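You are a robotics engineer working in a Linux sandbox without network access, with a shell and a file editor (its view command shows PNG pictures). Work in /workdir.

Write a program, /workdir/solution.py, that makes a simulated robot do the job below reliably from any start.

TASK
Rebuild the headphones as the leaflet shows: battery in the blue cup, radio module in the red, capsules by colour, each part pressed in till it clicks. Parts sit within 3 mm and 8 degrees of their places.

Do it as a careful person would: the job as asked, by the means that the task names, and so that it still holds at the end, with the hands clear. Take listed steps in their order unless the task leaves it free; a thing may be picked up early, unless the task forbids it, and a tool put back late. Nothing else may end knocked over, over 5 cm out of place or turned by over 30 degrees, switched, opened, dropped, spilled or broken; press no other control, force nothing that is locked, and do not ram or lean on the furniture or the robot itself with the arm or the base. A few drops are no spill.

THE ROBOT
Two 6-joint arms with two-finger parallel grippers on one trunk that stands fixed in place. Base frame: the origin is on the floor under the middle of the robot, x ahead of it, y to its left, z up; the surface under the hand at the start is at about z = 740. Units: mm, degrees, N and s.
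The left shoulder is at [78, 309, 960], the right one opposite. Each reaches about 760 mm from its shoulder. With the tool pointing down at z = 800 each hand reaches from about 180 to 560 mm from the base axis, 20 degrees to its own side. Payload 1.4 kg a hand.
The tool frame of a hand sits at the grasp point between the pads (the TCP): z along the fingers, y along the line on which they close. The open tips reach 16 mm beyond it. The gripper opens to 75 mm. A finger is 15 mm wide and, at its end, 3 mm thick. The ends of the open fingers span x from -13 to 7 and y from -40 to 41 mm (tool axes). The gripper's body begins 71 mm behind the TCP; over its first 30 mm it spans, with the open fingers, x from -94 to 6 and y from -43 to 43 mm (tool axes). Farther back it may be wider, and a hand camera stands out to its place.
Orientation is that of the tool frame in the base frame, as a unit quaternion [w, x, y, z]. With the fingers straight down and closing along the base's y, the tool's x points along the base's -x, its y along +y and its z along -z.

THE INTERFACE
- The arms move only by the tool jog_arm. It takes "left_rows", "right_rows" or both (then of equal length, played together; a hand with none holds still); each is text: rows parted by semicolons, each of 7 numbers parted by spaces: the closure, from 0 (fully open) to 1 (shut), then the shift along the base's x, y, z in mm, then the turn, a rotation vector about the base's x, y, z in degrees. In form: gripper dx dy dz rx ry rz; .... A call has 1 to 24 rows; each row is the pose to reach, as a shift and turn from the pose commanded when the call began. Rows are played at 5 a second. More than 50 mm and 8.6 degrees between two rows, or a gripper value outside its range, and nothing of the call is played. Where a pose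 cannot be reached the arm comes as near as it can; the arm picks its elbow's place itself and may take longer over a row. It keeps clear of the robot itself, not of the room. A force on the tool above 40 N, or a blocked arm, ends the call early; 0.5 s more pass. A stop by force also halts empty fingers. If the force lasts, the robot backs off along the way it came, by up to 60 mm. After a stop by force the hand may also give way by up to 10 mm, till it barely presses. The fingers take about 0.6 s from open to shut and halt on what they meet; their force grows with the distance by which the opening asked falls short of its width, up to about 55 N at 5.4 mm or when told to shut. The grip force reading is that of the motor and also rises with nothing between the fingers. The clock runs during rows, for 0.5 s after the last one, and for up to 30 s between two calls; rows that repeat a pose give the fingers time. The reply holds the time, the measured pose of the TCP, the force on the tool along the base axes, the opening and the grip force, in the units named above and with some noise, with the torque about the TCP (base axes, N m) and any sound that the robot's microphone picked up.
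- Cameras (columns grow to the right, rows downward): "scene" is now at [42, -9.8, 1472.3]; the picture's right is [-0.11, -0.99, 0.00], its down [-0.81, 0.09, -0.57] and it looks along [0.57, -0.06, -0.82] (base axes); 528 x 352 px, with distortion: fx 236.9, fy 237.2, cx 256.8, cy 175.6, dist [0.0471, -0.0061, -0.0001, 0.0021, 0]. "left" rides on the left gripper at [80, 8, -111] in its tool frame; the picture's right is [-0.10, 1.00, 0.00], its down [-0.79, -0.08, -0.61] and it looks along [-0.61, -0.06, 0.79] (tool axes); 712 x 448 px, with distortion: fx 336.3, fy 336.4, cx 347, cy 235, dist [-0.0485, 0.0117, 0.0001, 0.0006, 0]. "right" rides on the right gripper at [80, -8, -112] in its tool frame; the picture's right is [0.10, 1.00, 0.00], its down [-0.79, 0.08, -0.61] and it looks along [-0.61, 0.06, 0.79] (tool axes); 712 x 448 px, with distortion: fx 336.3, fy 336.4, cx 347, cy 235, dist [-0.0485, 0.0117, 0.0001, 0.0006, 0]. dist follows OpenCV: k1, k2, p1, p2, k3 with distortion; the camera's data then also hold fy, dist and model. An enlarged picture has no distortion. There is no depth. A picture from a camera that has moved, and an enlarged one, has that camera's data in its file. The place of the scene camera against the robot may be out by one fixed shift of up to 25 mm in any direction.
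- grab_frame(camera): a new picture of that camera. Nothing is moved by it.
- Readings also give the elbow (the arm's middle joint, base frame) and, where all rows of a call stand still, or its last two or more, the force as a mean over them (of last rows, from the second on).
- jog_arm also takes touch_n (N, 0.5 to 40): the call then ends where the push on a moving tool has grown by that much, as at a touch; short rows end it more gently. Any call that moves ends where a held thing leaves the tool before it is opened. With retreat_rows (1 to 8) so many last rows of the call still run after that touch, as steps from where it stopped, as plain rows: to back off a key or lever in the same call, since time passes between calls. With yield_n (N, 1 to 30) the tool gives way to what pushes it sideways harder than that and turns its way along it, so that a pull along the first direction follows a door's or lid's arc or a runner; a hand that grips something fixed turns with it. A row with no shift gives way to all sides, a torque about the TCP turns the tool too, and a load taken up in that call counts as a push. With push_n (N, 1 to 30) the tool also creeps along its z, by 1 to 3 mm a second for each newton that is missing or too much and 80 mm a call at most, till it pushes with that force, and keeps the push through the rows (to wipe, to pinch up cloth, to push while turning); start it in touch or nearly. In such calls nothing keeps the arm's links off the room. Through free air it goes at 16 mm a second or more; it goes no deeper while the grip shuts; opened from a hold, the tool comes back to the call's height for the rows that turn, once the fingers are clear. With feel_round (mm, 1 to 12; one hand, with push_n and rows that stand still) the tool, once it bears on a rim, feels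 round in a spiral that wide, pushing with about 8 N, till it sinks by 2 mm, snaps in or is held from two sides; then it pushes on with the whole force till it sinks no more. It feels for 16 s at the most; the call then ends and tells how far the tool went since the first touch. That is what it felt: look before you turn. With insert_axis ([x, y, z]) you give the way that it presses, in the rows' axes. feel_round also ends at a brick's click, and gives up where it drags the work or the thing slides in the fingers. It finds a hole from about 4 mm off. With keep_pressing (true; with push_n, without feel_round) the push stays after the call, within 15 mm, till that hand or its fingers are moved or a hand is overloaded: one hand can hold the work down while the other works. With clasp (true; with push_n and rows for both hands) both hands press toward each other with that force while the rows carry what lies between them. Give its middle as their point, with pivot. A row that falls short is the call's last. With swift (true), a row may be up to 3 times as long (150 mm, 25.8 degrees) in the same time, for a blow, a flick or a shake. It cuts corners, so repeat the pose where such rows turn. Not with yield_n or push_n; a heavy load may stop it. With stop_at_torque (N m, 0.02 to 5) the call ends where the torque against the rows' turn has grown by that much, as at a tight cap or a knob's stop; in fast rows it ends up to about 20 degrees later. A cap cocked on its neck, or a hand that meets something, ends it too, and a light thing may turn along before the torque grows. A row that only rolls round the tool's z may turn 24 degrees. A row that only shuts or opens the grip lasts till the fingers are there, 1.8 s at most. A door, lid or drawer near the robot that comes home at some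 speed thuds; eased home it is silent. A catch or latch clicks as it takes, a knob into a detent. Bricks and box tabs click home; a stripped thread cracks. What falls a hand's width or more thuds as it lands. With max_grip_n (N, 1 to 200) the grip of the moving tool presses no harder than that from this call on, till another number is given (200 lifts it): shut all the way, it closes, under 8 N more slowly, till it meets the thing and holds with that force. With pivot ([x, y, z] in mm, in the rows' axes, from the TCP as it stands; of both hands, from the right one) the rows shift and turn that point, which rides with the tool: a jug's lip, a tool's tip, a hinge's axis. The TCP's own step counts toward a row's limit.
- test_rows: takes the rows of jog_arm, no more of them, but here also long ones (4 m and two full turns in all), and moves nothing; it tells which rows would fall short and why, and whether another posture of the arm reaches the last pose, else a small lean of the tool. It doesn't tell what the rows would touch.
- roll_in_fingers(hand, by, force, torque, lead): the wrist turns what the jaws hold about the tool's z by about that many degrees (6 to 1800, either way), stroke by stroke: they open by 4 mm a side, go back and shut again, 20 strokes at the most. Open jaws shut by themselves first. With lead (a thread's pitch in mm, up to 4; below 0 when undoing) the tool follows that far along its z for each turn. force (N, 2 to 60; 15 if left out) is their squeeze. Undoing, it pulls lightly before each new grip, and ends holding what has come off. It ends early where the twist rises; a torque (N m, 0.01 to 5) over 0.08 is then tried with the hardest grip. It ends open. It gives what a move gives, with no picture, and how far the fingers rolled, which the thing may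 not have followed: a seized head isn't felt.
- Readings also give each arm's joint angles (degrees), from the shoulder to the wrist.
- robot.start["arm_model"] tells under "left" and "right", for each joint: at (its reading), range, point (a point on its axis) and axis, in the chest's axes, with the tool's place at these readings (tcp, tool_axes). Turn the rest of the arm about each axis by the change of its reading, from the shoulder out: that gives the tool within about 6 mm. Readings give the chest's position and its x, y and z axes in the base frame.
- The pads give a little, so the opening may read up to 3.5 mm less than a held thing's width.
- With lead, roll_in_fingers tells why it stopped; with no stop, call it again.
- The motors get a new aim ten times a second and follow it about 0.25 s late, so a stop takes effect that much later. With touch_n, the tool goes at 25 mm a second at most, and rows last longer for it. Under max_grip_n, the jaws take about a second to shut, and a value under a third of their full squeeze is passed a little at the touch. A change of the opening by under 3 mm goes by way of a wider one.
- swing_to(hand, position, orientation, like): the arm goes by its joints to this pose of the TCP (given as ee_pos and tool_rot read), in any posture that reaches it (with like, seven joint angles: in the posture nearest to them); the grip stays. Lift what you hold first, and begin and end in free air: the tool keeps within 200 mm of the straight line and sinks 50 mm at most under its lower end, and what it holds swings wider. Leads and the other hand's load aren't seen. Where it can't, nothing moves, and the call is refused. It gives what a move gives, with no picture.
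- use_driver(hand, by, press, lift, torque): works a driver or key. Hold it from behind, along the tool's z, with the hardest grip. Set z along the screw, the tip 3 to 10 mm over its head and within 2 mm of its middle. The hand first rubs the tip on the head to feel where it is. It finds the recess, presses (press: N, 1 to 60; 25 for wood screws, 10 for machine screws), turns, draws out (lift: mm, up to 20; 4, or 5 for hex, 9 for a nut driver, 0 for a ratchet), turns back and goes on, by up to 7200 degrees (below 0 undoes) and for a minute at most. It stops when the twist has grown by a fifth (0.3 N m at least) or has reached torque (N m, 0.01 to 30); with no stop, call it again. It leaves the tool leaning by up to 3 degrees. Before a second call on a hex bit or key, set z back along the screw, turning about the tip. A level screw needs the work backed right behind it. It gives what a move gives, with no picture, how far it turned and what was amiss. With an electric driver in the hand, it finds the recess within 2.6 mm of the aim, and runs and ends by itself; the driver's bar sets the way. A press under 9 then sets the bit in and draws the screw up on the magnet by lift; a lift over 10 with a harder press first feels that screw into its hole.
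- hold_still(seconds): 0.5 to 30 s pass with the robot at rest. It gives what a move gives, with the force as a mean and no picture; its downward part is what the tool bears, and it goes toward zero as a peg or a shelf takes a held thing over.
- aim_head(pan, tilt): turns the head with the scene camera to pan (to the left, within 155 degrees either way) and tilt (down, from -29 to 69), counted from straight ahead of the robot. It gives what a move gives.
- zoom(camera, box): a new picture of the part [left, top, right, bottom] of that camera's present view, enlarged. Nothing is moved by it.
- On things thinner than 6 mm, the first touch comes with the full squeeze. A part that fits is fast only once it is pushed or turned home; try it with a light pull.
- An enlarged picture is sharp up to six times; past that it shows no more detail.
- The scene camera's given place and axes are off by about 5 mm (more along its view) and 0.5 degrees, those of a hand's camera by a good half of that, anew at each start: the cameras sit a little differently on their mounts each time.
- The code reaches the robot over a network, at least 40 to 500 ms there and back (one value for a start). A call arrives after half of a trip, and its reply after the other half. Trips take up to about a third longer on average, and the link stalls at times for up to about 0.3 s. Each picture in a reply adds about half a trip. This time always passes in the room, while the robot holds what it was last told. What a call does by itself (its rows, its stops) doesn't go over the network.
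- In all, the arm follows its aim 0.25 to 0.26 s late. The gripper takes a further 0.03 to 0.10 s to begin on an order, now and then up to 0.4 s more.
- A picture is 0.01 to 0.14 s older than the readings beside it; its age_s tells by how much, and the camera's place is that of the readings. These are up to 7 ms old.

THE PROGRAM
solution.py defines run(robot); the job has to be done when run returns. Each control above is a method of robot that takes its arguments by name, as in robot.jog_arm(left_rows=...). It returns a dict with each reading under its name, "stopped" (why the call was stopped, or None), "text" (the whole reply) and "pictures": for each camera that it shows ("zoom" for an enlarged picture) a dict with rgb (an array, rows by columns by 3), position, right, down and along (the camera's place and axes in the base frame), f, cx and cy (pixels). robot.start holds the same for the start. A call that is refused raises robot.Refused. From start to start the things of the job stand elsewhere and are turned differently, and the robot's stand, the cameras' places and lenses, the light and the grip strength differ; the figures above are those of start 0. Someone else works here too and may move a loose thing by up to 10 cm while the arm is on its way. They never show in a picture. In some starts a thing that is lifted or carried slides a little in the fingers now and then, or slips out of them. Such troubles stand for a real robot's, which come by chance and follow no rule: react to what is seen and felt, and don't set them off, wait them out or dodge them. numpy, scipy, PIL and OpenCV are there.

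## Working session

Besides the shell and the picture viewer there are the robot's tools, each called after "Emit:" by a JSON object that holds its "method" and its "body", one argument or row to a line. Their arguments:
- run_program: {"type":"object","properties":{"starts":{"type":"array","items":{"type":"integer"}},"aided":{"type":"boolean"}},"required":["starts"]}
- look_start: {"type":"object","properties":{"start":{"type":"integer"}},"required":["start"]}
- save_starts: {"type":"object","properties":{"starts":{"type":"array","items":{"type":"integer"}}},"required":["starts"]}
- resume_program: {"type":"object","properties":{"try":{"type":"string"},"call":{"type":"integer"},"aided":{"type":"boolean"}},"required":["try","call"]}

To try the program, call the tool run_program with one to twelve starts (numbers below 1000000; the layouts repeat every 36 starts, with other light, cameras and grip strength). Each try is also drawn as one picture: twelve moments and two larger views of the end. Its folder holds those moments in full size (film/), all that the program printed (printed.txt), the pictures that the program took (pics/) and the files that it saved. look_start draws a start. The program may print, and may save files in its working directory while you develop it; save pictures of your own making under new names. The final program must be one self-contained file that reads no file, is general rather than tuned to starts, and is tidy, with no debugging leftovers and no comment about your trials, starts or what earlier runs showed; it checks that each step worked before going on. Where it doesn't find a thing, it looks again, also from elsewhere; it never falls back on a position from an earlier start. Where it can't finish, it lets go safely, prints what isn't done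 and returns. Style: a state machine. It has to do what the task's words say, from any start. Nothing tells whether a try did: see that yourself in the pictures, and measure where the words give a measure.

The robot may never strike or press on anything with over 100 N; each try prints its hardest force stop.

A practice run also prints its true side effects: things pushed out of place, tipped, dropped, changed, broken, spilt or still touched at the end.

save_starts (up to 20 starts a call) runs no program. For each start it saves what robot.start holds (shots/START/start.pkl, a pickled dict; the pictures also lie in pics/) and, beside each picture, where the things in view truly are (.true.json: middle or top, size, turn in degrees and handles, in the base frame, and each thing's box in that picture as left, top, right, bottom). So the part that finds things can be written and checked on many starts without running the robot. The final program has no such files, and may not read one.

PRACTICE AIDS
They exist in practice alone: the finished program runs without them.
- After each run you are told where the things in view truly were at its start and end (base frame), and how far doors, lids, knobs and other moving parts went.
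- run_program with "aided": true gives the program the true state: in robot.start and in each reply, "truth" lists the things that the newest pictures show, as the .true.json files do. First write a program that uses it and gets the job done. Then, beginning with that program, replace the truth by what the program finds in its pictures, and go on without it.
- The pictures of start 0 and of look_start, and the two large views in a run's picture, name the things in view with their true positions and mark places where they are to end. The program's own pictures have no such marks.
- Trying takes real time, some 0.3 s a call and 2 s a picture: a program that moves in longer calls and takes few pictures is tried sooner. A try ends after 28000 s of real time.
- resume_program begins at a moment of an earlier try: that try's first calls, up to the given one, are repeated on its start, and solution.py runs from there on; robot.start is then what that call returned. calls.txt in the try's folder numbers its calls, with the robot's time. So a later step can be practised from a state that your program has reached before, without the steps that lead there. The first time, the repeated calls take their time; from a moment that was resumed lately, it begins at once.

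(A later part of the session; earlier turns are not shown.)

```bash
cd /workdir; cat src/d_arm.py
```

```text
# ---------------------------------------------------------------------------- the robot

SIDES = {"left": 1, "right": -1}
UPPER_ARM, FOREARM, FOREARM_BEND, WRIST_LINK = 264.0, 252.2, 13.77, 74.0
WRIST = np.array([-44.0, 0.0, -166.3])
FULL_OPENING, TIP = 75.0, 16.0
TRAVEL_HEIGHT = TABLE + 115
MOST_ROWS = 24
FREE_LAG = 15.0


def shoulder(side):
    return np.array([60.0, 300.0 * SIDES[side], 960.0])


def tool_pose(position, yaw, pitch=0.0, roll=0.0):
    """Fingers down and closing across the direction yaw, their tips swung that way by pitch."""
    return pose(position, (0, 0, yaw)) @ pose(turn=(0, -pitch, 0)) @ pose(turn=(roll, 0, 0)) @ pose(turn=(0, 180, 0))


class Posture:
    """The angles and axes of the six joints that put the tool at a pose, or at each of a stack."""

    def __init__(self, side, tool):
        base, wrist, along = shoulder(side), apply(tool, WRIST), tool[..., :3, 2]
        outward = unit((wrist - base) * (1, 1, 0))
        across = np.cross(UP, outward)

        def heading(angle):
            return np.sin(angle)[..., None] * outward + np.cos(angle)[..., None] * UP

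        pitch = np.arctan2(dot(along, outward), -along[..., 2])
        ahead = heading(np.pi / 2 - pitch)
        root, knuckle = base + 20 * outward, wrist + WRIST_LINK * heading(-pitch)
        self.span = norm(knuckle - root)
        span = np.clip(self.span, 50, UPPER_ARM + FOREARM - 0.5)
        lift = (np.arctan2(dot(knuckle - root, outward), knuckle[..., 2] - root[..., 2])
                - np.arccos((UPPER_ARM ** 2 + span ** 2 - FOREARM ** 2) / (2 * UPPER_ARM * span)))
        bend = (np.arccos((span ** 2 - UPPER_ARM ** 2 - FOREARM ** 2) / (2 * UPPER_ARM * FOREARM))
                + np.radians(FOREARM_BEND))
        self.angles = np.degrees([np.arctan2(outward[..., 1], outward[..., 0]), lift, bend,
                                  np.pi - pitch - lift - bend, np.arcsin(dot(along, across)),
                                  np.arctan2(-dot(tool[..., :3, 1], ahead), -dot(tool[..., :3, 0], ahead))])
        self.points = [base, root, root + UPPER_ARM * heading(lift), knuckle, wrist, wrist]
        self.axes = [UP, across, across, across, -ahead, along]

    def motions(self, point):
        """The step of the tool at the point for one degree of each joint."""
        return np.vstack([np.radians(np.cross(self.axes, point - np.array(self.points))).T, np.transpose(self.axes)])

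    def strain(self):
        """0 for an easy posture, growing towards the joints' limits, and infinite past them."""
        bend, wrist, roll = self.angles[2], self.angles[3], abs(self.angles[5])
        near = [(self.span - 465) / 40, (bend - 135) / 27, (wrist - 70) / 15, (roll - 60) / 51]
        worst = np.clip(np.max(near, 0), 0, None)
        return np.where(worst < 1, 2 * worst ** 2, np.inf)


def finger_bodies(opening):
    """Convex pieces that contain the fingers and the gripper's body, in the tool's frame."""
    levels = ((TIP, -7, 3), (-10, -24, 7), (-40, -44, 19), (-71, -75, 36))
    rings = [np.array([(x, opening / 2 + y, z) for x in (back, 7) for y in (0, thickness)])
             for z, back, thickness in levels]
    fingers = [np.vstack(pair) * (1, sign, 1) for pair in zip(rings, rings[1:]) for sign in (1, -1)]
    return fingers + [np.array([(x, y, z) for x in (-94, 6) for y in (-60, 60) for z in (-68, -80)])]


FINGERS = Shape([line(np.multiply(start, (1, sign, 1)), np.multiply(end, (1, sign, 1)),
                      np.multiply(outward, (1, sign, 1)), "dark", count)
                 for sign in (1, -1) for start, end, outward, count in (
                     ((6, 40.32, 13), (6, 43.36, -4), (0, 1, 0), 16),
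                     ((6, 44.54, -12), (6, 53.69, -34), (0, 1, 0), 16),
                     ((-10.66, 37.5, 8), (-34.84, 37.5, -28), (-1, 0, 1), 24),
                     ((4.59, 38.2, 15.5), (4.59, 39.4, 15.5), (1, 0, 1), 4))])


class Belief:
    """One Kalman filter for the errors of the arms and cameras and for the places of the things."""

    def __init__(self):
        self.mean, self.covariance = np.zeros(0), np.zeros((0, 0))

    def add(self, spreads):
        slots = len(self.mean) + np.arange(len(spreads))
        self.mean = np.pad(self.mean, (0, len(slots)))
        self.covariance = np.pad(self.covariance, (0, len(slots)))
        self.loosen(slots, spreads)
        return slots

    def loosen(self, slots, spreads, keep=1.0):
        self.mean[slots] *= keep
        self.covariance[slots] *= keep
        self.covariance[:, slots] *= keep
        self.covariance[slots, slots] += np.square(spreads)

    def spread(self, slots, gradient):
        return gradient @ self.covariance[np.ix_(slots, slots)] @ gradient.T

    def update(self, slots, gradient, information, pull):
        """Takes in a measurement of gradient @ errors[slots], given in information form."""
        shared = self.covariance[:, slots] @ gradient.T
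        gain = shared @ np.linalg.inv(np.eye(6) + information @ self.spread(slots, gradient))
        self.mean += gain @ pull
        self.covariance -= gain @ information @ shared.T
        self.covariance = (self.covariance + self.covariance.T) / 2


class Link:
    """The robot, with a count of the catches that its microphone heard take, less those that gave."""

    def __init__(self, robot):
        self.robot, self.start, self.clicks = robot, robot.start, 0

    def call(self, control, **arguments):
        reply = getattr(self.robot, control)(**arguments)
        for sound in re.findall(r"snap|click|pop", reply["text"].partition("heard:")[2]):
            self.clicks += -1 if sound == "pop" else 1
        return reply

    def picture(self, camera):
        return self.call("grab_frame", camera=camera)["pictures"][camera]

    def enlarged(self, camera, low, high):
        return self.call("zoom", camera=camera, box=np.round([*low, *high]).tolist())["pictures"]["zoom"]


class Head:
    """The scene camera."""

    def __init__(self, link, belief):
        self.link, self.belief = link, belief
        self.slots = belief.add([14] * 3 + [0.6] * 3)
        self.read = np.eye(4)

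    def camera(self):
        """Its true pose, and how that depends on its errors."""
        return nudged(self.read, self.belief.mean[self.slots]), np.eye(6)

    def shoot(self):
        """The whole view, and enlarged pieces of the table in front of the robot."""
        picture = self.link.picture("scene")
        self.read, balance = camera_pose(picture), white_balance(picture["rgb"])
        views = [View(picture, balance)]
        corners = [(x, y, TABLE) for x in (200, 820) for y in (-380, 380)]
        pixels = np.clip(views[0].project(apply(inverse(self.read), corners)), 0, views[0].size - 1)
        low, high = pixels.min(0), pixels.max(0)
        for tile in np.ndindex(2, 2):
            start = low + (high - low) * tile * 0.48
            views.append(View(self.link.enlarged("scene", start, start + (high - low) * 0.52), balance))
        return Shot(views)


class Arm:
    """An arm with its hand and camera. Poses handed to it are true ones, not readings.

    Its errors, six of each: base, joint zeros, sag under the hand's weight, backlash, tool,
    a jitter of the joints that is new with every move, and a rest that changes from place to place.
    """
    SAG = np.array([0, 0.03, 0, 0.32, 0.4, 0])
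    BACKLASH = np.array([0.18, 0, 0, 0, 0, 0])
    SPREADS = np.array([[10, 6, 5, 0.5, 0.8, 0.1], [0.7, 1.0, 1.0, 2.8, 2.0, 2.5], [0, 0.03, 0.05, 0.15, 0.15, 0],
                        [0.08, 0.02, 0.02, 0.03, 0.08, 0.1], [1.5, 1.5, 1.5, 0.3, 0.3, 0.3],
                        [0.07, 0.02, 0.02, 0.03, 0.03, 0.05], [0.4, 0.4, 0.4, 0.12, 0.12, 0.12]])

    def __init__(self, link, side, belief):
        self.link, self.side, self.belief = link, side, belief
        self.slots = belief.add(self.SPREADS.ravel())
        self.closure, self.slack = 0.0, np.zeros(6)
        self.read = self.aim = self.pose_in(link.start)
        self.opening = link.start[side + "_opening"]
        self.given_mount = self.mount = inverse(self.read) @ camera_pose(link.start["pictures"][side])
        self.parked = False

    def pose_in(self, reply):
        quaternion = np.roll(reply[self.side + "_tool_rot"], -1)
        return pose(reply[self.side + "_ee_pos"], Rotation.from_quat(quaternion).as_rotvec(degrees=True))

    def note(self, reply):
        """Takes in the readings of a reply."""
        read, self.opening = self.pose_in(reply), reply[self.side + "_opening"]
        step = gap(self.read, read)
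        swing = Posture(self.side, read).angles - Posture(self.side, self.read).angles
        self.slack = np.clip(self.slack - swing / self.BACKLASH[0], -1, 1)
        for row, way in ((-2, 3), (-1, 250)):
            keep = np.exp(-(norm(step[:3]) + 4 * norm(step[3:])) / way)
            self.belief.loosen(self.slots.reshape(-1, 6)[row], self.SPREADS[row] * np.sqrt(1 - keep ** 2), keep)
        self.read = read

    def truly(self, read):
        """The true pose of the tool at this reading, and how it depends on the arm's errors."""
        base, zeros, sags, lashes, tool_error, jitter, rest = self.belief.mean[self.slots].reshape(-1, 6)
        posture = Posture(self.side, read)
        load = -posture.motions(apply(read, (0, 0, -100)))[2]
        turns = zeros + (self.SAG + sags) * load + (self.BACKLASH + lashes) * self.slack + jitter
        joints = [(shoulder(self.side), base)] + [
            (point, (0, 0, 0, *(axis * turn))) for point, axis, turn in zip(posture.points, posture.axes, turns)]
        tool = read @ pose(tool_error[:3], tool_error[3:])
        for point, step in reversed(joints):
            tool = pose(point + step[:3], step[3:]) @ pose(-point) @ tool
        motions = posture.motions(read[:3, 3])
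        return nudged(tool, rest), np.hstack([carried(read[:3, 3] - shoulder(self.side)), motions, motions * load,
                                              motions * self.slack, in_axes(tool).T, motions, np.eye(6)])

    @property
    def tool(self):
        return self.truly(self.read)[0]

    def reading_for(self, target):
        read = target
        for _ in range(3):
            read = nudged(read, gap(self.truly(read)[0], target))
        return read

    def camera(self):
        tool, gradient = self.truly(self.read)
        return tool @ self.mount, carried(tool[:3, :3] @ self.mount[:3, 3]) @ gradient

    def shoot(self, detail=None):
        """The whole view, and an enlarged piece around the point detail."""
        self.note(self.link.call("hold_still", seconds=0.5))
        picture = self.link.picture(self.side)
        balance = white_balance(picture["rgb"])
        views = [View(picture, balance)]
        if detail is not None:
            half = views[0].size / 6
            middle = np.clip(views[0].project(apply(inverse(self.camera()[0]), detail)), half, views[0].size - half - 1)
            views.append(View(self.link.enlarged(self.side, middle - half, middle + half), balance))
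        return Shot(views, [apply(inverse(self.mount), body) for body in finger_bodies(self.opening)])

    def measure_mount(self, shot):
        """Finds how the camera sits on the hand from the outline of the open fingers."""
        bare, given = Shot(shot.views), inverse(self.given_mount)
        spread = np.diag([3.0] * 3 + [0.3] * 3) ** 2
        fit = max((bare.fit(FINGERS, bare.slide(FINGERS, given @ pose((0, 0, z)), 9)[1], given, spread)
                   for z in (-6, -2, 2, 6)), key=lambda fit: fit.count)
        if fit.share > 0.6:
            self.mount = inverse(fit.pose)
        return fit.share > 0.6

    def play(self, aims, pace=(35, 7.5)):
        """Plays aims (in the readings' terms) at so many mm and degrees a row. False if it falls short."""
        rows = []
        for start, end in zip([self.aim] + aims, aims):
            step = gap(start, end)
            count = int(max(norm(step[:3]) / pace[0], norm(step[3:]) / pace[1])) + 1
            rows += [nudged(start, step * (i + 1) / count) for i in range(count)]
        rows, later = rows[:MOST_ROWS], rows[MOST_ROWS:]
        text = ";".join(" ".join(f"{x:.3f}" for x in (self.closure, *gap(self.aim, row))) for row in rows)
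        reply = self.link.call("jog_arm", **{self.side + "_rows": text})
        self.note(reply)
        self.parked = False
        short = "out of reach" in reply["text"]
        self.aim = self.read if reply["stopped"] or short else rows[-1]
        miss = gap(self.aim, rows[-1])
        if reply["stopped"] or norm(miss[:3]) > 30 or norm(miss[3:]) > 10:
            return False
        return self.play(later, pace) if later else not short

    @property
    def lag(self):
        """How far the tool stands above its aim. The soft joints press in proportion to it."""
        return self.read[2, 3] - self.aim[2, 3]

    @property
    def blocked(self):
        return norm(gap(self.aim, self.read)[:3]) > FREE_LAG

    def set_opening(self, opening):
        self.closure = float(np.clip(1 - opening / FULL_OPENING, 0, 1))
        self.play([self.aim] * 3)

    def shift(self, step, pace=2.5):
        """Moves the aim by a small step."""
        return self.play([nudged(self.aim, np.asarray(step, float))], (pace, pace / 3))

    def go(self, target, pace=8):
        """Moves in a straight line."""
        return self.play([self.reading_for(target)], (pace, pace / 3))

    def stir(self, radius):
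        """Circles and wriggles round the aim, less and less, which also frees the joints from their friction."""
        beats = np.arange(18)
        steps = np.column_stack([np.cos(beats), np.sin(beats), np.zeros((18, 3)), np.sin(1.4 * beats) / 3])
        return self.play([nudged(self.aim, step) for step in steps * np.linspace(radius, 0, 18)[:, None]])

    def settle(self, target, aside=2.0, above=2.5):
        """Moves to a near target, and puts right what the soft joints fall short by. Returns the rest."""
        for gain in (1.0, 0.7, 0.7, 0.7):
            rest = gap(self.tool, target)
            off_level = abs(rest[2]) > above
            if norm(rest[:2]) < aside and norm(rest[3:]) < 1 and not off_level:
                break
            if not self.shift(gain * rest * (1, 1, off_level, 1, 1, 1), 4) or self.blocked:
                break
        return gap(self.tool, target)

    def lower(self, height):
        """Lowers the TCP to the height, or till it is held up. Returns how much is left."""
        for _ in range(40):
            before = self.tool[2, 3]
            if before < height + 1 or not self.shift((0, 0, -np.clip(before - height, 2, 8), 0, 0, 0), 4):
                break
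            if self.blocked and before - self.tool[2, 3] < 1.5:
                break
        return self.tool[2, 3] - height

    def route(self, start, end, height):
        """Poses from over start to over end, swung round the shoulder with the TCP at least so high."""
        base = shoulder(self.side)

        def polar(tool):
            offset = tool[:3, 3] - base
            bearing = np.degrees(np.arctan2(offset[1], offset[0]))
            yaw, pitch, roll = Rotation.from_matrix(tool[:3, :3] * (-1, 1, -1)).as_euler("ZYX", degrees=True)
            return np.array([bearing, norm(offset[:2]), max(tool[2, 3], height), wrapped(yaw - bearing), -pitch, roll])

        first, last = polar(start), polar(end)
        count = int(max(norm(end[:3, 3] - start[:3, 3]) / 28, abs(last - first)[[0, 3, 4, 5]].sum() / 7)) + 2
        poses, farthest = [], max(500, Posture(self.side, end).span)
        for bearing, radius, z, turn, pitch, roll in np.linspace(first, last, count):
            outward = np.array([np.cos(np.radians(bearing)), np.sin(np.radians(bearing)), 0])
            tool = tool_pose(base * (1, 1, 0) + radius * outward + z * UP, bearing + turn, pitch, roll)
            for _ in range(70):
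                posture = Posture(self.side, tool)
                cramped = posture.angles[3] > 85
                if posture.span < farthest and not cramped:
                    break
                tool = pose(-3 * (UP if cramped and tool[2, 3] > height + 3 else outward)) @ tool
            poses.append(tool)
        return poses

    def travel(self, target, height=TRAVEL_HEIGHT):
        """Rises to the height, swings over the target and comes down to it. False if it does not get there."""
        target = self.reading_for(target)
        height += self.read[2, 3] - self.tool[2, 3]
        top = self.route(self.read, self.read, height)[0]
        if top[2, 3] > self.read[2, 3] + 8:
            self.play([top], (15, 5))
            if self.read[2, 3] < top[2, 3] - 22:
                return False
        route = self.route(self.aim, target, height)
        down = [nudged(target, gap(target, route[-1]) * share) for share in (0.5, 0.2, 0.05, 0)]
        self.play(route + down)
        miss = gap(self.read, target)
        arrived = norm(miss[:3]) < 25 and norm(miss[3:]) < 10
        if arrived:
            self.aim = self.read
        return arrived

    def park(self):
        sign = SIDES[self.side]
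        if not self.parked:
            self.parked = self.travel(tool_pose((250, 520 * sign, 940), 45 * sign), TABLE + 170)
```

```bash
cd /workdir; cat src/e_things.py
```

```text
# ---------------------------------------------------------------------------- things

@dataclass
class Grip:
    """Where the fingers meet a thing, in its frame: their tips go no lower than z."""
    x: float
    y: float
    z: float
    yaw: float
    width: float
    cost: float = 0.0

    def tool(self, pitch):
        rise = 5 * (np.cos(np.radians(pitch)) + np.sin(np.radians(abs(pitch))))
        return tool_pose((self.x, self.y, self.z + rise), self.yaw, pitch) @ pose((0, 0, 5 - TIP))


@dataclass(eq=False)
class Kind:
    """What is known of a sort of thing.

    marks: ring-shaped patches to spot it by, as (colour, height, inner radius, outer radius,
        radius at which the surroundings begin, x)
    period: the turn after which it looks the same, 0 if it is round
    posts: (x, y, radius, top) of upright cylinders that contain it
    entry: how far it goes in from the first touch of its seat
    holes: (x, radius, lowest z) of hollows that a finger can hook into
    """
    name: str
    shape: Shape
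    marks: list
    period: float
    posts: list
    grips: list
    entry: float = 0.0
    holes: list = field(default_factory=list)

    @property
    def height(self):
        return max(post[3] for post in self.posts)

    def hull(self):
        return np.vstack([lathe((radius, 0), (radius, top)) + (x, y, 0) for x, y, radius, top in self.posts])

    def turns(self):
        """The turns about its own z that change nothing."""
        return np.array([pose(turn=(0, 0, yaw)) for yaw in np.arange(0, 360, self.period or 20)])


def module_kind(name, colour, height):
    return Kind(name, Shape(bodies=[(block(33.9, 22, height, 1.6), colour)]), [(colour, 9, 0, 16, 24, 0)], 180,
                [(x, 0, 14, 13) for x in (-8, 8)], [Grip(0, 0, 3, 0, 22), Grip(0, 0, 5.8, 90, 34, 1.5)], 5)


def capsule_kind(colour):
    shape = Shape([circle(15.5, 17, "not " + colour, 40)], [(lathe((20.8, 8.3), (20.8, 16.3), (20.1, 17)), colour)],
                  [(0, 0, 0, 19.5, 8.2, 16.4)])
    return Kind(colour + " capsule", shape, [(colour, 14, 15, 22, 26, 0)], 0, [(0, 0, 21, 17)],
                [Grip(0, 0, 10, 0, 41)], 8.2)


BATTERY = module_kind("battery", "yellow", 13.3)
RADIO = module_kind("radio module", "green", 10.9)
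CAPSULES = {colour: capsule_kind(colour) for colour in ("blue", "red")}
RING = Kind("baffle ring",
            Shape([circle(37, 13.8, "light", 64), circle(29.8, 13.8, "dark")],
                  tubes=[(0, 0, 16.5, 24.2, 13.5, 15.8)]),
            [("light", 13.5, 30, 37, 40, 0)], 0, [(0, 0, 42, 16)],
            [Grip(0, y, 7.5, 0, 27.5) for y in (-28.3, 28.3)], 4, [(0, 16, 5)])
PAD = Kind("ear pad",
           Shape([circle(26.4, 0, "light")], [(lathe((46, 3.9), (46, 19.1), (42.9, 24.2), (38, 26)), "dark")],
                 [(0, 0, 27.5, 45, 4, 19), (0, 0, 29, 40, 0, 24.5)]),
           [("dark", 13, 0, 45, 53, 0)], 0, [(0, 0, 46, 26)],
           [Grip(0, y, 13, 0, 20.2) for y in (-35.8, 35.8)], 2.3, [(0, 27, 10)])
SLOT = 5.7
CUSHION = Kind("cushion", Shape(bodies=[(block(72, 23, 27.1, 4.5), "brown")]), [("brown", 14, 0, 14, 41, 0)], 360,
               [(x, 0, 15, 27) for x in (-26, -9, 9, 26)], [Grip(0, 0, 9, yaw, 22.8) for yaw in (0, 180)], 24)

CUP_X = {"blue": -63.0, "red": 63.0}
BAND = np.array([(63.5, 66), (69.8, 80.6), (74.4, 93), (75.2, 105.5), (72.8, 118), (68.9, 130.6), (61, 142),
                 (48.8, 149.6), (41, 150), (34, 150), (0, 150)])
BAND_TOP = 22.0


@dataclass(eq=False)
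class Step:
    """A part and its place in the frame."""
    kind: Kind
    cup: str
    z: float

    @property
    def seat(self):
        return pose((CUP_X[self.cup], 0, self.z) if self.cup else (0, BAND[-1, 1] - SLOT, self.z))


STAGES = [[Step(BATTERY, "blue", 4), Step(RADIO, "red", 4)],
          [Step(RING, cup, 22) for cup in CUP_X],
          [Step(CAPSULES[cup], cup, 29.6) for cup in CUP_X],
          [Step(PAD, cup, 35.5) for cup in CUP_X],
          [Step(CUSHION, "", 2)]]


def frame_kind(done):
    """The frame with the parts of these steps in it."""
    kind = Kind("frame", Shape(), [], 360, [], [])
    for sign in (1, -1):
        path = np.column_stack([BAND * (sign, 1), np.full(len(BAND), BAND_TOP)])
        for start, end in zip(path, path[1:]):
            side = unit(np.cross(end - start, UP))
            kind.shape.edges += [line(start + 1.5 * way, end + 1.5 * way, way, "light", int(norm(end - start) / 4))
                                 for way in (side, -side)]
            kind.posts += [(*point[:2], 8, 26) for point in (start, (start + end) / 2)]
        kind.posts.append((63 * sign, 54, 14, 22))
        kind.grips += [Grip(75 * sign, 104, 9, yaw, 3) for yaw in (90, -90)]
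    for cup, x in CUP_X.items():
        shape = Shape([circle(42, 17.1, cup, 40, UP), circle(42, 9.2, cup, 40, -UP)], tubes=[(0, 0, 37.9, 42, 0, 26)])
        stack = [step for step in done if step.cup == cup and step.kind.period == 0]
        if stack:
            top, z = stack[-1].kind, stack[-1].z
            for step in stack:
                shape += step.kind.shape.moved(0, 0, step.z)
        else:
            top, z = Kind("cup", shape, [("light", 26, 37, 43, 46, 0)], 0, [(0, 0, 42, 26)],
                          [Grip(0, y, 15, 0, 4) for y in (-40, 40)], holes=[(0, 37, 19)]), 0
            shape += Shape([circle(42, 26, "light"), circle(38, 26, "dark"), circle(37.4, 4, cup)])
        kind.shape += shape.moved(x, 0, 0)
        kind.marks += [(colour, height + z, *radii, x) for colour, height, *radii, _ in top.marks]
        kind.posts += [(x, 0, radius, height + step.z) for step in stack for _, _, radius, height in step.kind.posts]
        kind.posts.append((x, 0, 42, 26))
        kind.holes += [(x, radius, floor + z) for _, radius, floor in top.holes]
        for grip in top.grips:
            for turn in top.turns():
                spot = apply(turn, (grip.x, grip.y, 0)) + (x, 0, 0)
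                if abs(spot[0] - x) > 28 or spot[1] < 20:
                    kind.grips.append(Grip(*spot[:2], grip.z + z, yaw_of(turn), grip.width, 4.0 if stack else 0.0))
    return kind


class Thing:
    """A thing in the room. Its pose is an anchor and a correction that the filter keeps.

    sighting: its pose in the camera, by the latest picture of it alone
    """

    def __init__(self, kind, belief):
        self.kind, self.belief = kind, belief
        self.slots = belief.add(np.zeros(6))
        self.anchor, self.sighting = flat(500, 0), None
        self.found = self.seen_before = self.oriented = False

    @property
    def pose(self):
        return nudged(self.anchor, self.belief.mean[self.slots])

    def put(self, placed, spreads):
        self.anchor, self.found, self.seen_before = placed, True, True
        self.belief.loosen(self.slots, spreads, keep=0)

    def posts(self, placed=None):
        """Its posts in the room, here or at each of a stack of poses."""
        posts = np.array(self.kind.posts, float)
        tops = apply(self.pose if placed is None else placed, posts[:, [0, 1, 3]])
        return np.insert(tops, 2, posts[:, 2], axis=-1)


def level(placed):
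    return flat(*placed[:2, 3], yaw_of(placed))


def spacing(posts, others):
    """The least gap, seen from above, between posts (or each set of a stack) and other posts."""
    if not len(others):
        return np.full(posts.shape[:-2], 99.0)
    return (norm(posts[..., None, :2] - others[:, :2]) - posts[..., None, 2] - others[:, 2]).min((-1, -2))


ON_TABLE = np.array([40, 40, 0.05, 0.05, 0.05, 40])
ON_SEAT = np.array([2.0, 2.0, 1.5, 2.0, 2.0, 2.0])
BUMPED = np.array([8.0, 8.0, 0, 0, 0, 4.0])
ASTRAY = np.array([4.0, 4.0, 4.0, 1.5, 1.5, 1.5])
MODEL_ERROR = np.diag([0.15] * 3 + [0.15] * 3) ** 2


class World:
    """The things of the job, and the ways of finding them in pictures."""

    def __init__(self, belief):
        self.belief = belief
        self.done = []
        self.frame = Thing(frame_kind([]), belief)
        self.parts = [Thing(step.kind, belief) for stage in STAGES for step in stage]
        self.random = np.random.default_rng(0)
        self.ground = np.zeros((0, 2))

    def things(self):
        return [thing for thing in [self.frame] + self.parts if thing.found]

    def obstacles(self, *but):
        return np.vstack([thing.posts() for thing in self.things() if thing not in but] + [np.zeros((0, 4))])

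    def mark_ground(self):
        """Whatever lies between the things as they stand now is table."""
        rims = [apply(thing.pose, thing.kind.hull())[:, :2] for thing in self.things()]
        self.ground = hull_of(np.vstack(rims + [self.ground]))

    def join(self, step, part):
        self.done.append(step)
        self.parts.remove(part)
        self.frame.kind = frame_kind(self.done)

    def part_from(self, step):
        """Takes a step back: its part lies loose on its seat."""
        self.done.remove(step)
        self.frame.kind = frame_kind(self.done)
        self.parts.append(Thing(step.kind, self.belief))
        self.parts[-1].put(self.frame.pose @ step.seat, ON_SEAT)

    def expect(self, eye, thing):
        """The thing's pose in the camera, and which errors it depends on in what way."""
        camera, gradient = eye.camera()
        placed = thing.pose
        gradient = in_axes(placed) @ np.hstack([-carried(placed[:3, 3] - camera[:3, 3]) @ gradient, np.eye(6)])
        return inverse(camera) @ placed, np.concatenate([eye.slots, thing.slots]), gradient

    def surprise(self, eye, thing, fit):
        """The squared distance of the fit from what was expected, in standard deviations."""
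        expected, slots, gradient = self.expect(eye, thing)
        miss = twist(inverse(expected) @ fit.pose)
        spread = self.belief.spread(slots, gradient) + MODEL_ERROR
        return miss @ np.linalg.solve(np.eye(6) + fit.information @ spread, fit.information @ miss)

    def learn(self, eye, thing, fit):
        expected, slots, gradient = self.expect(eye, thing)
        pull = fit.information @ twist(inverse(expected) @ fit.pose) + fit.pull
        damping = np.linalg.inv(np.eye(6) + fit.information @ MODEL_ERROR)
        self.belief.update(slots, gradient, damping @ fit.information, damping @ pull)
        thing.sighting = fit.pose

    def confirm(self, eye, shot, thing, share=0.55):
        """Looks for the thing where it is expected, and learns from it if it is there."""
        expected, slots, gradient = self.expect(eye, thing)
        spread = self.belief.spread(slots, gradient) + 4 * MODEL_ERROR
        if not thing.kind.period:
            spread[5], spread[:, 5], spread[5, 5] = 0, 0, 0.01
        doubt = np.sqrt(np.diag(spread))
        starts = [expected]
        if doubt[2] > 2 or (doubt[5] > 1.5 and thing.kind.period):
            starts += [expected @ pose(step[:3], step[3:])
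                       for step in self.random.multivariate_normal(np.zeros(6), spread, 12) * (0, 0, 1, 1, 1, 1)]
        fit = shot.best_fit(thing.kind.shape, starts, np.clip(3 * max(doubt[:2]), 3, 45), expected, spread)
        if not fit.good(share) or self.surprise(eye, thing, fit) > 30:
            return False
        self.learn(eye, thing, fit)
        return True

    def search(self, eye, shot, thing, middle, reach, share=0.55):
        """Looks for the thing on the table within reach of middle. That share of all its edges has to show."""
        kind, (camera, gradient) = thing.kind, eye.camera()
        others = [other.pose[:2, 3] for other in self.things() if other is not thing and other is not self.frame]
        if self.frame.found and thing is not self.frame:
            others += [apply(self.frame.pose, (x, 0, 0))[:2] for x in CUP_X.values()]
        old = yaw_of(thing.pose)
        yaws = old + np.arange(-kind.period / 2, kind.period / 2, 4 if thing is self.frame else 12) if kind.period else [old]
        drift = self.belief.spread(eye.slots, carried(thing.pose[:3, 3] - camera[:3, 3]) @ gradient)
        spread = np.diag(np.diag(drift) + ON_TABLE ** 2) + 4 * MODEL_ERROR
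        starts = []
        for *mark, x in kind.marks:
            spots = [spot for spot in shot.spots(camera, mark, middle, reach)
                     if all(norm(spot - other) > 25 for other in others)]
            starts += [inverse(camera) @ flat(*spot, yaw) @ pose((-x, 0, 0))
                       for spot in spots[:3 if thing is self.frame else 10] for yaw in yaws]
        if not starts:
            return False
        fit = shot.best_fit(kind.shape, starts, 7.5 if thing is self.frame else 16.5, None, spread)
        placed = level(camera @ fit.pose)
        edges = len(kind.shape.seen_from(inverse(fit.pose)[:3, 3])[0])
        if fit.count < share * edges or any(norm(placed[:2, 3] - other) < 20 for other in others):
            return False
        thing.put(placed, ON_TABLE)
        thing.oriented = False
        self.learn(eye, thing, fit)
        return True

    def look(self, eye, shot, thing):
        """Finds the thing where it was, a little off there, or anywhere near."""
        thing.found = self.confirm(eye, shot, thing)
        if not thing.found:
            covariance = self.belief.covariance.copy()
            self.belief.loosen(eye.slots[-6:], ASTRAY)
            self.belief.loosen(thing.slots, BUMPED)
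            thing.found = self.confirm(eye, shot, thing, 0.65)
            if not thing.found:
                self.belief.covariance = covariance
                thing.found = self.search(eye, shot, thing, thing.pose[:2, 3], 130)
        return thing.found

    def glance(self, eye, shot, *but):
        """Learns from the other things that happen to be in view."""
        for thing in self.things():
            if thing not in but and shot.shows(self.expect(eye, thing)[0]):
                self.confirm(eye, shot, thing, 0.7)

    def look_around(self, eye, shot, middle):
        """Checks the parts that are, or may have come, near the thing in the middle. True if one has moved."""
        spot, unseen, moved = middle.pose[:2, 3], [], False
        for thing in self.things():
            shown = shot.shows(self.expect(eye, thing)[0])
            if thing is not middle and not (shown and self.confirm(eye, shot, thing, 0.7)) and thing is not self.frame:
                unseen.insert(0 if shown else len(unseen), thing)
        for thing in unseen:
            before = thing.pose
            if spacing(thing.posts(), middle.posts()) < 150 and self.search(eye, shot, thing, spot, 110, 0.65):
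                moved |= norm(gap(before, thing.pose)[:2]) > 8
        return moved

    def survey(self, eye, shot):
        """Finds every thing anew."""
        things = [self.frame] + self.parts
        for thing in things:
            thing.found = thing.seen_before and self.confirm(eye, shot, thing)
        for thing in things:
            if not thing.found and thing.seen_before:
                self.search(eye, shot, thing, thing.pose[:2, 3], 140)
        for thing in things:
            if not thing.found:
                self.search(eye, shot, thing, self.frame.pose[:2, 3], 430)

    def orient(self, eye, shot, cushion):
        """Tells the cushion's sides apart by the dark slot in the end that faces the camera."""
        placed, view = self.expect(eye, cushion)[0], shot.views[-1]
        end = 36 * np.sign(inverse(placed)[0, 3])
        patch = np.array(list(product([end], (SLOT - 0.8, SLOT, SLOT + 0.8), range(6, 17, 2))))
        sides = view.project(apply(placed, np.array([patch, patch * (1, -1, 1)]).reshape(-1, 3))).reshape(2, -1, 2)
        light = view.sample(np.array(["light", "light"]), sides).mean(1)
        cushion.oriented = abs(light[0] - light[1]) > 0.04
        if light[0] > light[1]:
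            cushion.anchor = cushion.anchor @ pose(turn=(0, 0, 180))
```

```bash
cd /workdir; cat src/f_plan.py
```

```text
# ---------------------------------------------------------------------------- planning

PITCHES = (-24, -12, 0, 10, 19, 26, 32)
PLAY, LEAST_PLAY = 18.0, 9.0
HOVER = 45.0
HAND_CAMERA = [(x, y, z) for x, z in ((72, -96), (98, -116)) for y in (-20, 20)] + [(40, 0, -105)]
HAND_BODY = np.array([(x, y, -74) for x in (-92, -45, 4) for y in (-50, 0, 50)] + HAND_CAMERA, float)
HAND_ENVELOPE = np.array([(x, y, -45) for x in (-92, 4) for y in (-70, 70)] + HAND_CAMERA, float)
TRUNK_FRONT, TRUNK_TOP = 146.0, 862.0
DETOUR = 14.0


def room(points, posts):
    """The least distance of a set of points from the posts, for each set of a stack."""
    if not len(posts):
        return np.full(points.shape[:-2], 99.0)
    aside = norm(points[..., None, :2] - posts[:, :2]) - posts[:, 2]
    return np.maximum(aside, points[..., None, 2] - posts[:, 3]).min((-1, -2))


def reach_costs(side, tools):
    """How hard each tool pose is to reach, infinite where the joints or the trunk forbid it."""
    envelope = apply(tools, HAND_ENVELOPE)
    clearance = np.maximum(envelope[..., 0] - TRUNK_FRONT, envelope[..., 2] - TRUNK_TOP).min(-1)
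    return Posture(side, tools).strain() + np.where(clearance > 0, np.clip(6 - clearance / 5, 0, None), np.inf)


def hand_costs(side, tools, opening=None, loose=None, posts=None):
    """How awkward each tool pose is. The fingers keep off the loose posts, the rest off all posts."""
    costs = np.maximum(reach_costs(side, tools), Posture(side, raised(tools, HOVER)).strain())
    if posts is not None:
        able = np.isfinite(costs)
        body = apply(tools[able], HAND_BODY)
        fingers = apply(tools[able], np.vstack(finger_bodies(opening)[:4]))
        least = np.min([room(fingers, loose) + 7, room(body, posts), body[..., 2].min(-1) - TABLE - 12], 0)
        costs[able] += np.where(least > 6, (np.clip(20 - least, 0, None) / 6) ** 2, np.inf)
    return costs


class Holds:
    """All the ways of holding a kind of thing: tools[turn, hold], in the thing's frame."""

    def __init__(self, kind, play=PLAY):
        ways = list(product(kind.grips, PITCHES))
        self.grips, self.turns = [grip for grip, _ in ways], kind.turns()
        self.tools = self.turns[:, None] @ np.array([grip.tool(pitch) for grip, pitch in ways])
        self.own = np.array([grip.cost + (pitch / 17) ** 2 + 3 * (pitch < 0) for grip, pitch in ways])
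        self.opening = max(grip.width for grip in self.grips) + play

    def costs(self, places, loose=None, posts=None):
        """costs[..., side, turn, hold] at a place or at each of a stack."""
        tools = places[..., None, None, :, :] @ self.tools
        return np.stack([hand_costs(side, tools, self.opening, loose, posts) for side in SIDES], -3)

    def transfer(self, sources, goals):
        """The least cost of a transfer, from the costs at both ends. Detours count in steps of DETOUR."""
        goals = goals.min(-2)
        direct = (sources.min(-2) + goals + self.own).min((-1, -2))
        return np.where(np.isfinite(direct), np.minimum(direct, DETOUR - 4),
                        np.where(np.isfinite(goals.min((-1, -2))), DETOUR, 2 * DETOUR))


@dataclass
class Move:
    """One hand's handling of a thing.

    hold: the tool's pose in the thing's frame
    goal: where the thing goes; in the frame's frame if it is the seat of a step
    """
    side: str
    thing: Thing
    width: float
    hold: np.ndarray
    goal: np.ndarray = None
    step: Step = None
    play: float = PLAY

    @property
    def opening(self):
        """How wide the fingers go round the thing. They stay shut where they only hook into it."""
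        return self.width + self.play if self.width else 0.0


def between(start, end, count=8):
    """Poses of a thing on its way over the table."""
    return np.array([nudged(start, gap(start, end) * share) for share in np.linspace(0, 1, count)])


class Planner:
    def __init__(self, world):
        self.world = world
        self.failures = {side: [] for side in SIDES}

    def forget_failures(self):
        for failures in self.failures.values():
            failures.clear()

    def penalties(self, side, tools):
        """Tool poses like one that has failed cost more, and are barred after a second failure."""
        count = np.zeros(tools.shape[:-2])
        for failed in self.failures[side]:
            alike = (tools[..., :3, :3] * failed[:3, :3]).sum((-1, -2)) > 1 + 2 * np.cos(np.radians(25))
            count += alike & (norm(tools[..., :3, 3] - failed[:3, 3]) < 25)
        return np.where(count < 2, 4 * count, np.inf)

    def costs_at(self, holds, thing, place):
        """The costs of the holds with the thing at this place, given what stands around."""
        loose = self.world.obstacles(thing)
        posts = np.vstack([loose, thing.posts(place)])
        if place[2, 3] > TABLE + 1:
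            loose = loose[norm(loose[:, :2] - place[:2, 3]) > 56]
        return holds.costs(place, loose, posts) + [self.penalties(side, place @ holds.tools) for side in SIDES]

    def transfer(self, thing, goal, step=None):
        """The best way of taking a part to a goal with one grip, or None."""
        place = self.world.frame.pose @ goal if step else goal
        play = PLAY if self.can_grip(thing, PLAY) else LEAST_PLAY
        holds = Holds(thing.kind, play)
        source, target = self.costs_at(holds, thing, thing.pose), self.costs_at(holds, thing, place)
        total = source.min(1) + target.min(1) + holds.own
        side, hold = np.unravel_index(total.argmin(), total.shape)
        if np.isfinite(total[side, hold]):
            first, last = source[side, :, hold].argmin(), target[side, :, hold].argmin()
            return Move(list(SIDES)[side], thing, holds.grips[hold].width, holds.tools[first, hold],
                        goal @ holds.turns[last] @ inverse(holds.turns[first]), step, play)

    def outlook(self, steps, frames):
        """For each pose of the frame, the cost of each step and the part that suits the first."""
        costs, chosen = [], []
        for kind in dict.fromkeys(step.kind for step in steps):
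            holds, own = Holds(kind), [step for step in steps if step.kind is kind]
            parts = [part for part in self.world.parts if part.kind is kind and part.found]
            seats = [holds.costs(frames @ step.seat) for step in own]
            table = np.array([[holds.transfer(holds.costs(part.pose), seat) for seat in seats] for part in parts])
            if len(parts) == 0:
                costs += [np.zeros(len(frames))] * len(own)
            elif len(parts) == len(own) == 2:
                crossed = table[0, 1] + table[1, 0] < table[0, 0] + table[1, 1]
                costs += [np.where(crossed, table[1 - i, i], table[i, i]) for i in range(2)]
                chosen.append(parts[int(crossed[0])])
            else:
                costs += list(table[0])
                chosen.append(parts[0])
        return np.array(costs), chosen[0]

    def free_places(self, thing, places, margin):
        """Those of the places where the thing stands on known ground, clear of the others."""
        posts = thing.posts(places)
        grounded = (depth_in(self.world.ground, posts[..., :2]) - posts[..., 2]).min(-1) > -5
        return places[grounded & (spacing(posts, self.world.obstacles(thing)) > margin)]

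    def spare_places(self, part):
        """Places on the table for a part, and how crowded each is."""
        world = self.world
        low, high = world.ground.min(0), world.ground.max(0)
        places = np.array([flat(*spot) for spot in world.random.uniform((*low, -180), (*high, 180), (600, 3))])
        places = self.free_places(part, places, 25)
        return places, np.clip(70 - spacing(part.posts(places), world.obstacles(part)), 0, None) / 15

    def lay_aside(self, move):
        """A move that sets the held part down, where it came from if that is free."""
        part = move.thing
        places, crowding = self.spare_places(part)
        if spacing(part.posts(level(part.pose)), self.world.obstacles(part)) > 5 or not len(places):
            places, crowding = np.array([level(part.pose), *places]), np.append(-3, crowding)
        tools = places @ move.hold
        costs = hand_costs(move.side, tools) + self.penalties(move.side, tools) + crowding
        costs += norm(places[:, :2, 3] - part.pose[:2, 3]) / 100
        return Move(move.side, part, move.width, move.hold, places[costs.argmin()], None, move.play)

    def relay(self, part, step=None):
        """A transfer of the part to a free place, from which it can be taken to the step's seat, or None."""
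        holds = Holds(part.kind, LEAST_PLAY)
        places, crowding = self.spare_places(part)
        if len(places):
            ends = [part.pose, self.world.frame.pose @ step.seat] if step else [part.pose]
            there = holds.costs(places)
            legs = np.array([holds.transfer(self.costs_at(holds, part, end), there) for end in ends])
            total = np.where(legs.max(0) < DETOUR, legs.sum(0) + crowding, np.inf)
            for best in np.argsort(total)[:8]:
                move = np.isfinite(total[best]) and self.transfer(part, places[best])
                if move:
                    return move

    def make_room(self, part):
        """A move that takes a close neighbour of the part away, or None."""
        others = [other for other in self.world.parts if other.found and other is not part]
        for other in sorted(others, key=lambda other: spacing(part.posts(), other.posts())):
            move = spacing(part.posts(), other.posts()) < 35 and self.relay(other)
            if move:
                return move

    def shift_frame(self, steps):
        """A move of the frame that helps the first of the steps and most of the others, or None."""
        world, frame = self.world, self.world.frame
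        start, middle = frame.pose, pose((0, 56, 0))
        shifts = world.random.uniform((-260, -200, 0, 0, 0, -130), (60, 200, 0, 0, 0, 130), (6000, 6))
        shifts *= world.random.uniform(0.2, 1, (6000, 1))
        places = np.array([nudged(start @ middle, shift) @ inverse(middle) for shift in shifts])
        places = np.array([start, *self.free_places(frame, places, 12)[:900]])
        paths = np.array([between(start @ middle, place @ middle) @ inverse(middle) for place in places])
        paths = paths[spacing(frame.posts(paths[:, 1:]), world.obstacles(frame)).min(1) > 5][:400]
        costs = self.outlook(steps, np.array([start, *paths[:, -1]]))[0]
        helps = costs[0, 1:] <= costs[0, 0] - 4 if costs[0, 0] > DETOUR else costs[0, 1:] < DETOUR
        scores = np.where(helps, 2 * costs[0, 1:] + 0.5 * costs[1:, 1:].sum(0), np.inf)
        holds, options = Holds(frame.kind), []
        source = self.costs_at(holds, frame, start)
        for index in np.argsort(scores)[:60]:
            if np.isfinite(scores[index]):
                path = paths[index]
                total = (source + holds.costs(path).max(0) + self.costs_at(holds, frame, path[-1]) + holds.own)[:, 0]
                side, hold = np.unravel_index(total.argmin(), total.shape)
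                effort = norm(gap(start, path[-1])[:3]) / 150 + total.min() / 2
                options.append((scores[index] + effort, Move(list(SIDES)[side], frame, holds.grips[hold].width,
                                                             holds.tools[0, hold], path[-1])))
        score, move = min(options, key=lambda option: option[0], default=(np.inf, None))
        return move if np.isfinite(score) else None

    def pull(self, thing):
        """A way of hooking the shut fingers into a thing that is too far to grip, and drawing it in."""
        world, options = self.world, []
        others, holds = world.obstacles(thing), Holds(thing.kind)
        for (x, radius, floor), side in product(thing.kind.holes, SIDES):
            hole = apply(thing.pose, (x, 0, floor))
            outward = unit((hole - shoulder(side)) * (1, 1, 0))
            bearing = np.degrees(np.arctan2(outward[1], outward[0]))
            ways = list(product((20, 30, 38, 45, 50, 55), (0, 45, -45, 90, -90)))
            tools = np.array([pose(hole + (27 - radius) * outward + 3 * UP, (0, 0, bearing)) @ pose(turn=(0, -lean, 0))
                              @ tool_pose((0, 0, TIP), spin) for lean, spin in ways])
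            for veer, length in product((0, 25, -25, 50, -50), (50, 80, 110, 140)):
                shift = pose(-length * apply(pose(turn=(0, 0, veer)), outward))
                path = between(thing.pose, shift @ thing.pose)
                costs = sum(hand_costs(side, where @ tools, 0, others, others) for where in (np.eye(4), shift))
                costs += self.penalties(side, tools) + [(lean / 20) ** 2 for lean, _ in ways]
                costs += abs(veer) / 25 + length / 100
                then = min((holds.costs(path[-1]) + holds.own).min(), 20)
                crowding = np.clip(20 - spacing(thing.posts(path[2:]), others).min(), 0, None) / 2
                options.append((costs.min() + 2 * then + crowding,
                                Move(side, thing, 0, inverse(thing.pose) @ tools[costs.argmin()], path[-1])))
        score, move = min(options, key=lambda option: option[0], default=(np.inf, None))
        return move if np.isfinite(score) else None

    def can_grip(self, thing, play=LEAST_PLAY):
        return np.isfinite(self.costs_at(Holds(thing.kind, play), thing, thing.pose).min())

    def next_move(self, steps):
        """The next move towards the first of the steps: the step itself if it can be done."""
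        step, frame = steps[0], self.world.frame
        costs, part = self.outlook(steps, frame.pose[None])
        for other in self.world.parts:
            if other.found and other.kind is step.kind and norm(gap(other.pose, frame.pose @ step.seat)[:2]) < 50:
                part = other
        if not self.can_grip(part):
            return self.pull(part) or self.make_room(part)
        move = self.transfer(part, step.seat, step)
        if not move and (costs[1:-1] < DETOUR).all():
            move = self.relay(part, step)
        return (move or self.shift_frame(steps) or self.relay(part, step) or self.make_room(part)
                or self.pull(frame))
```

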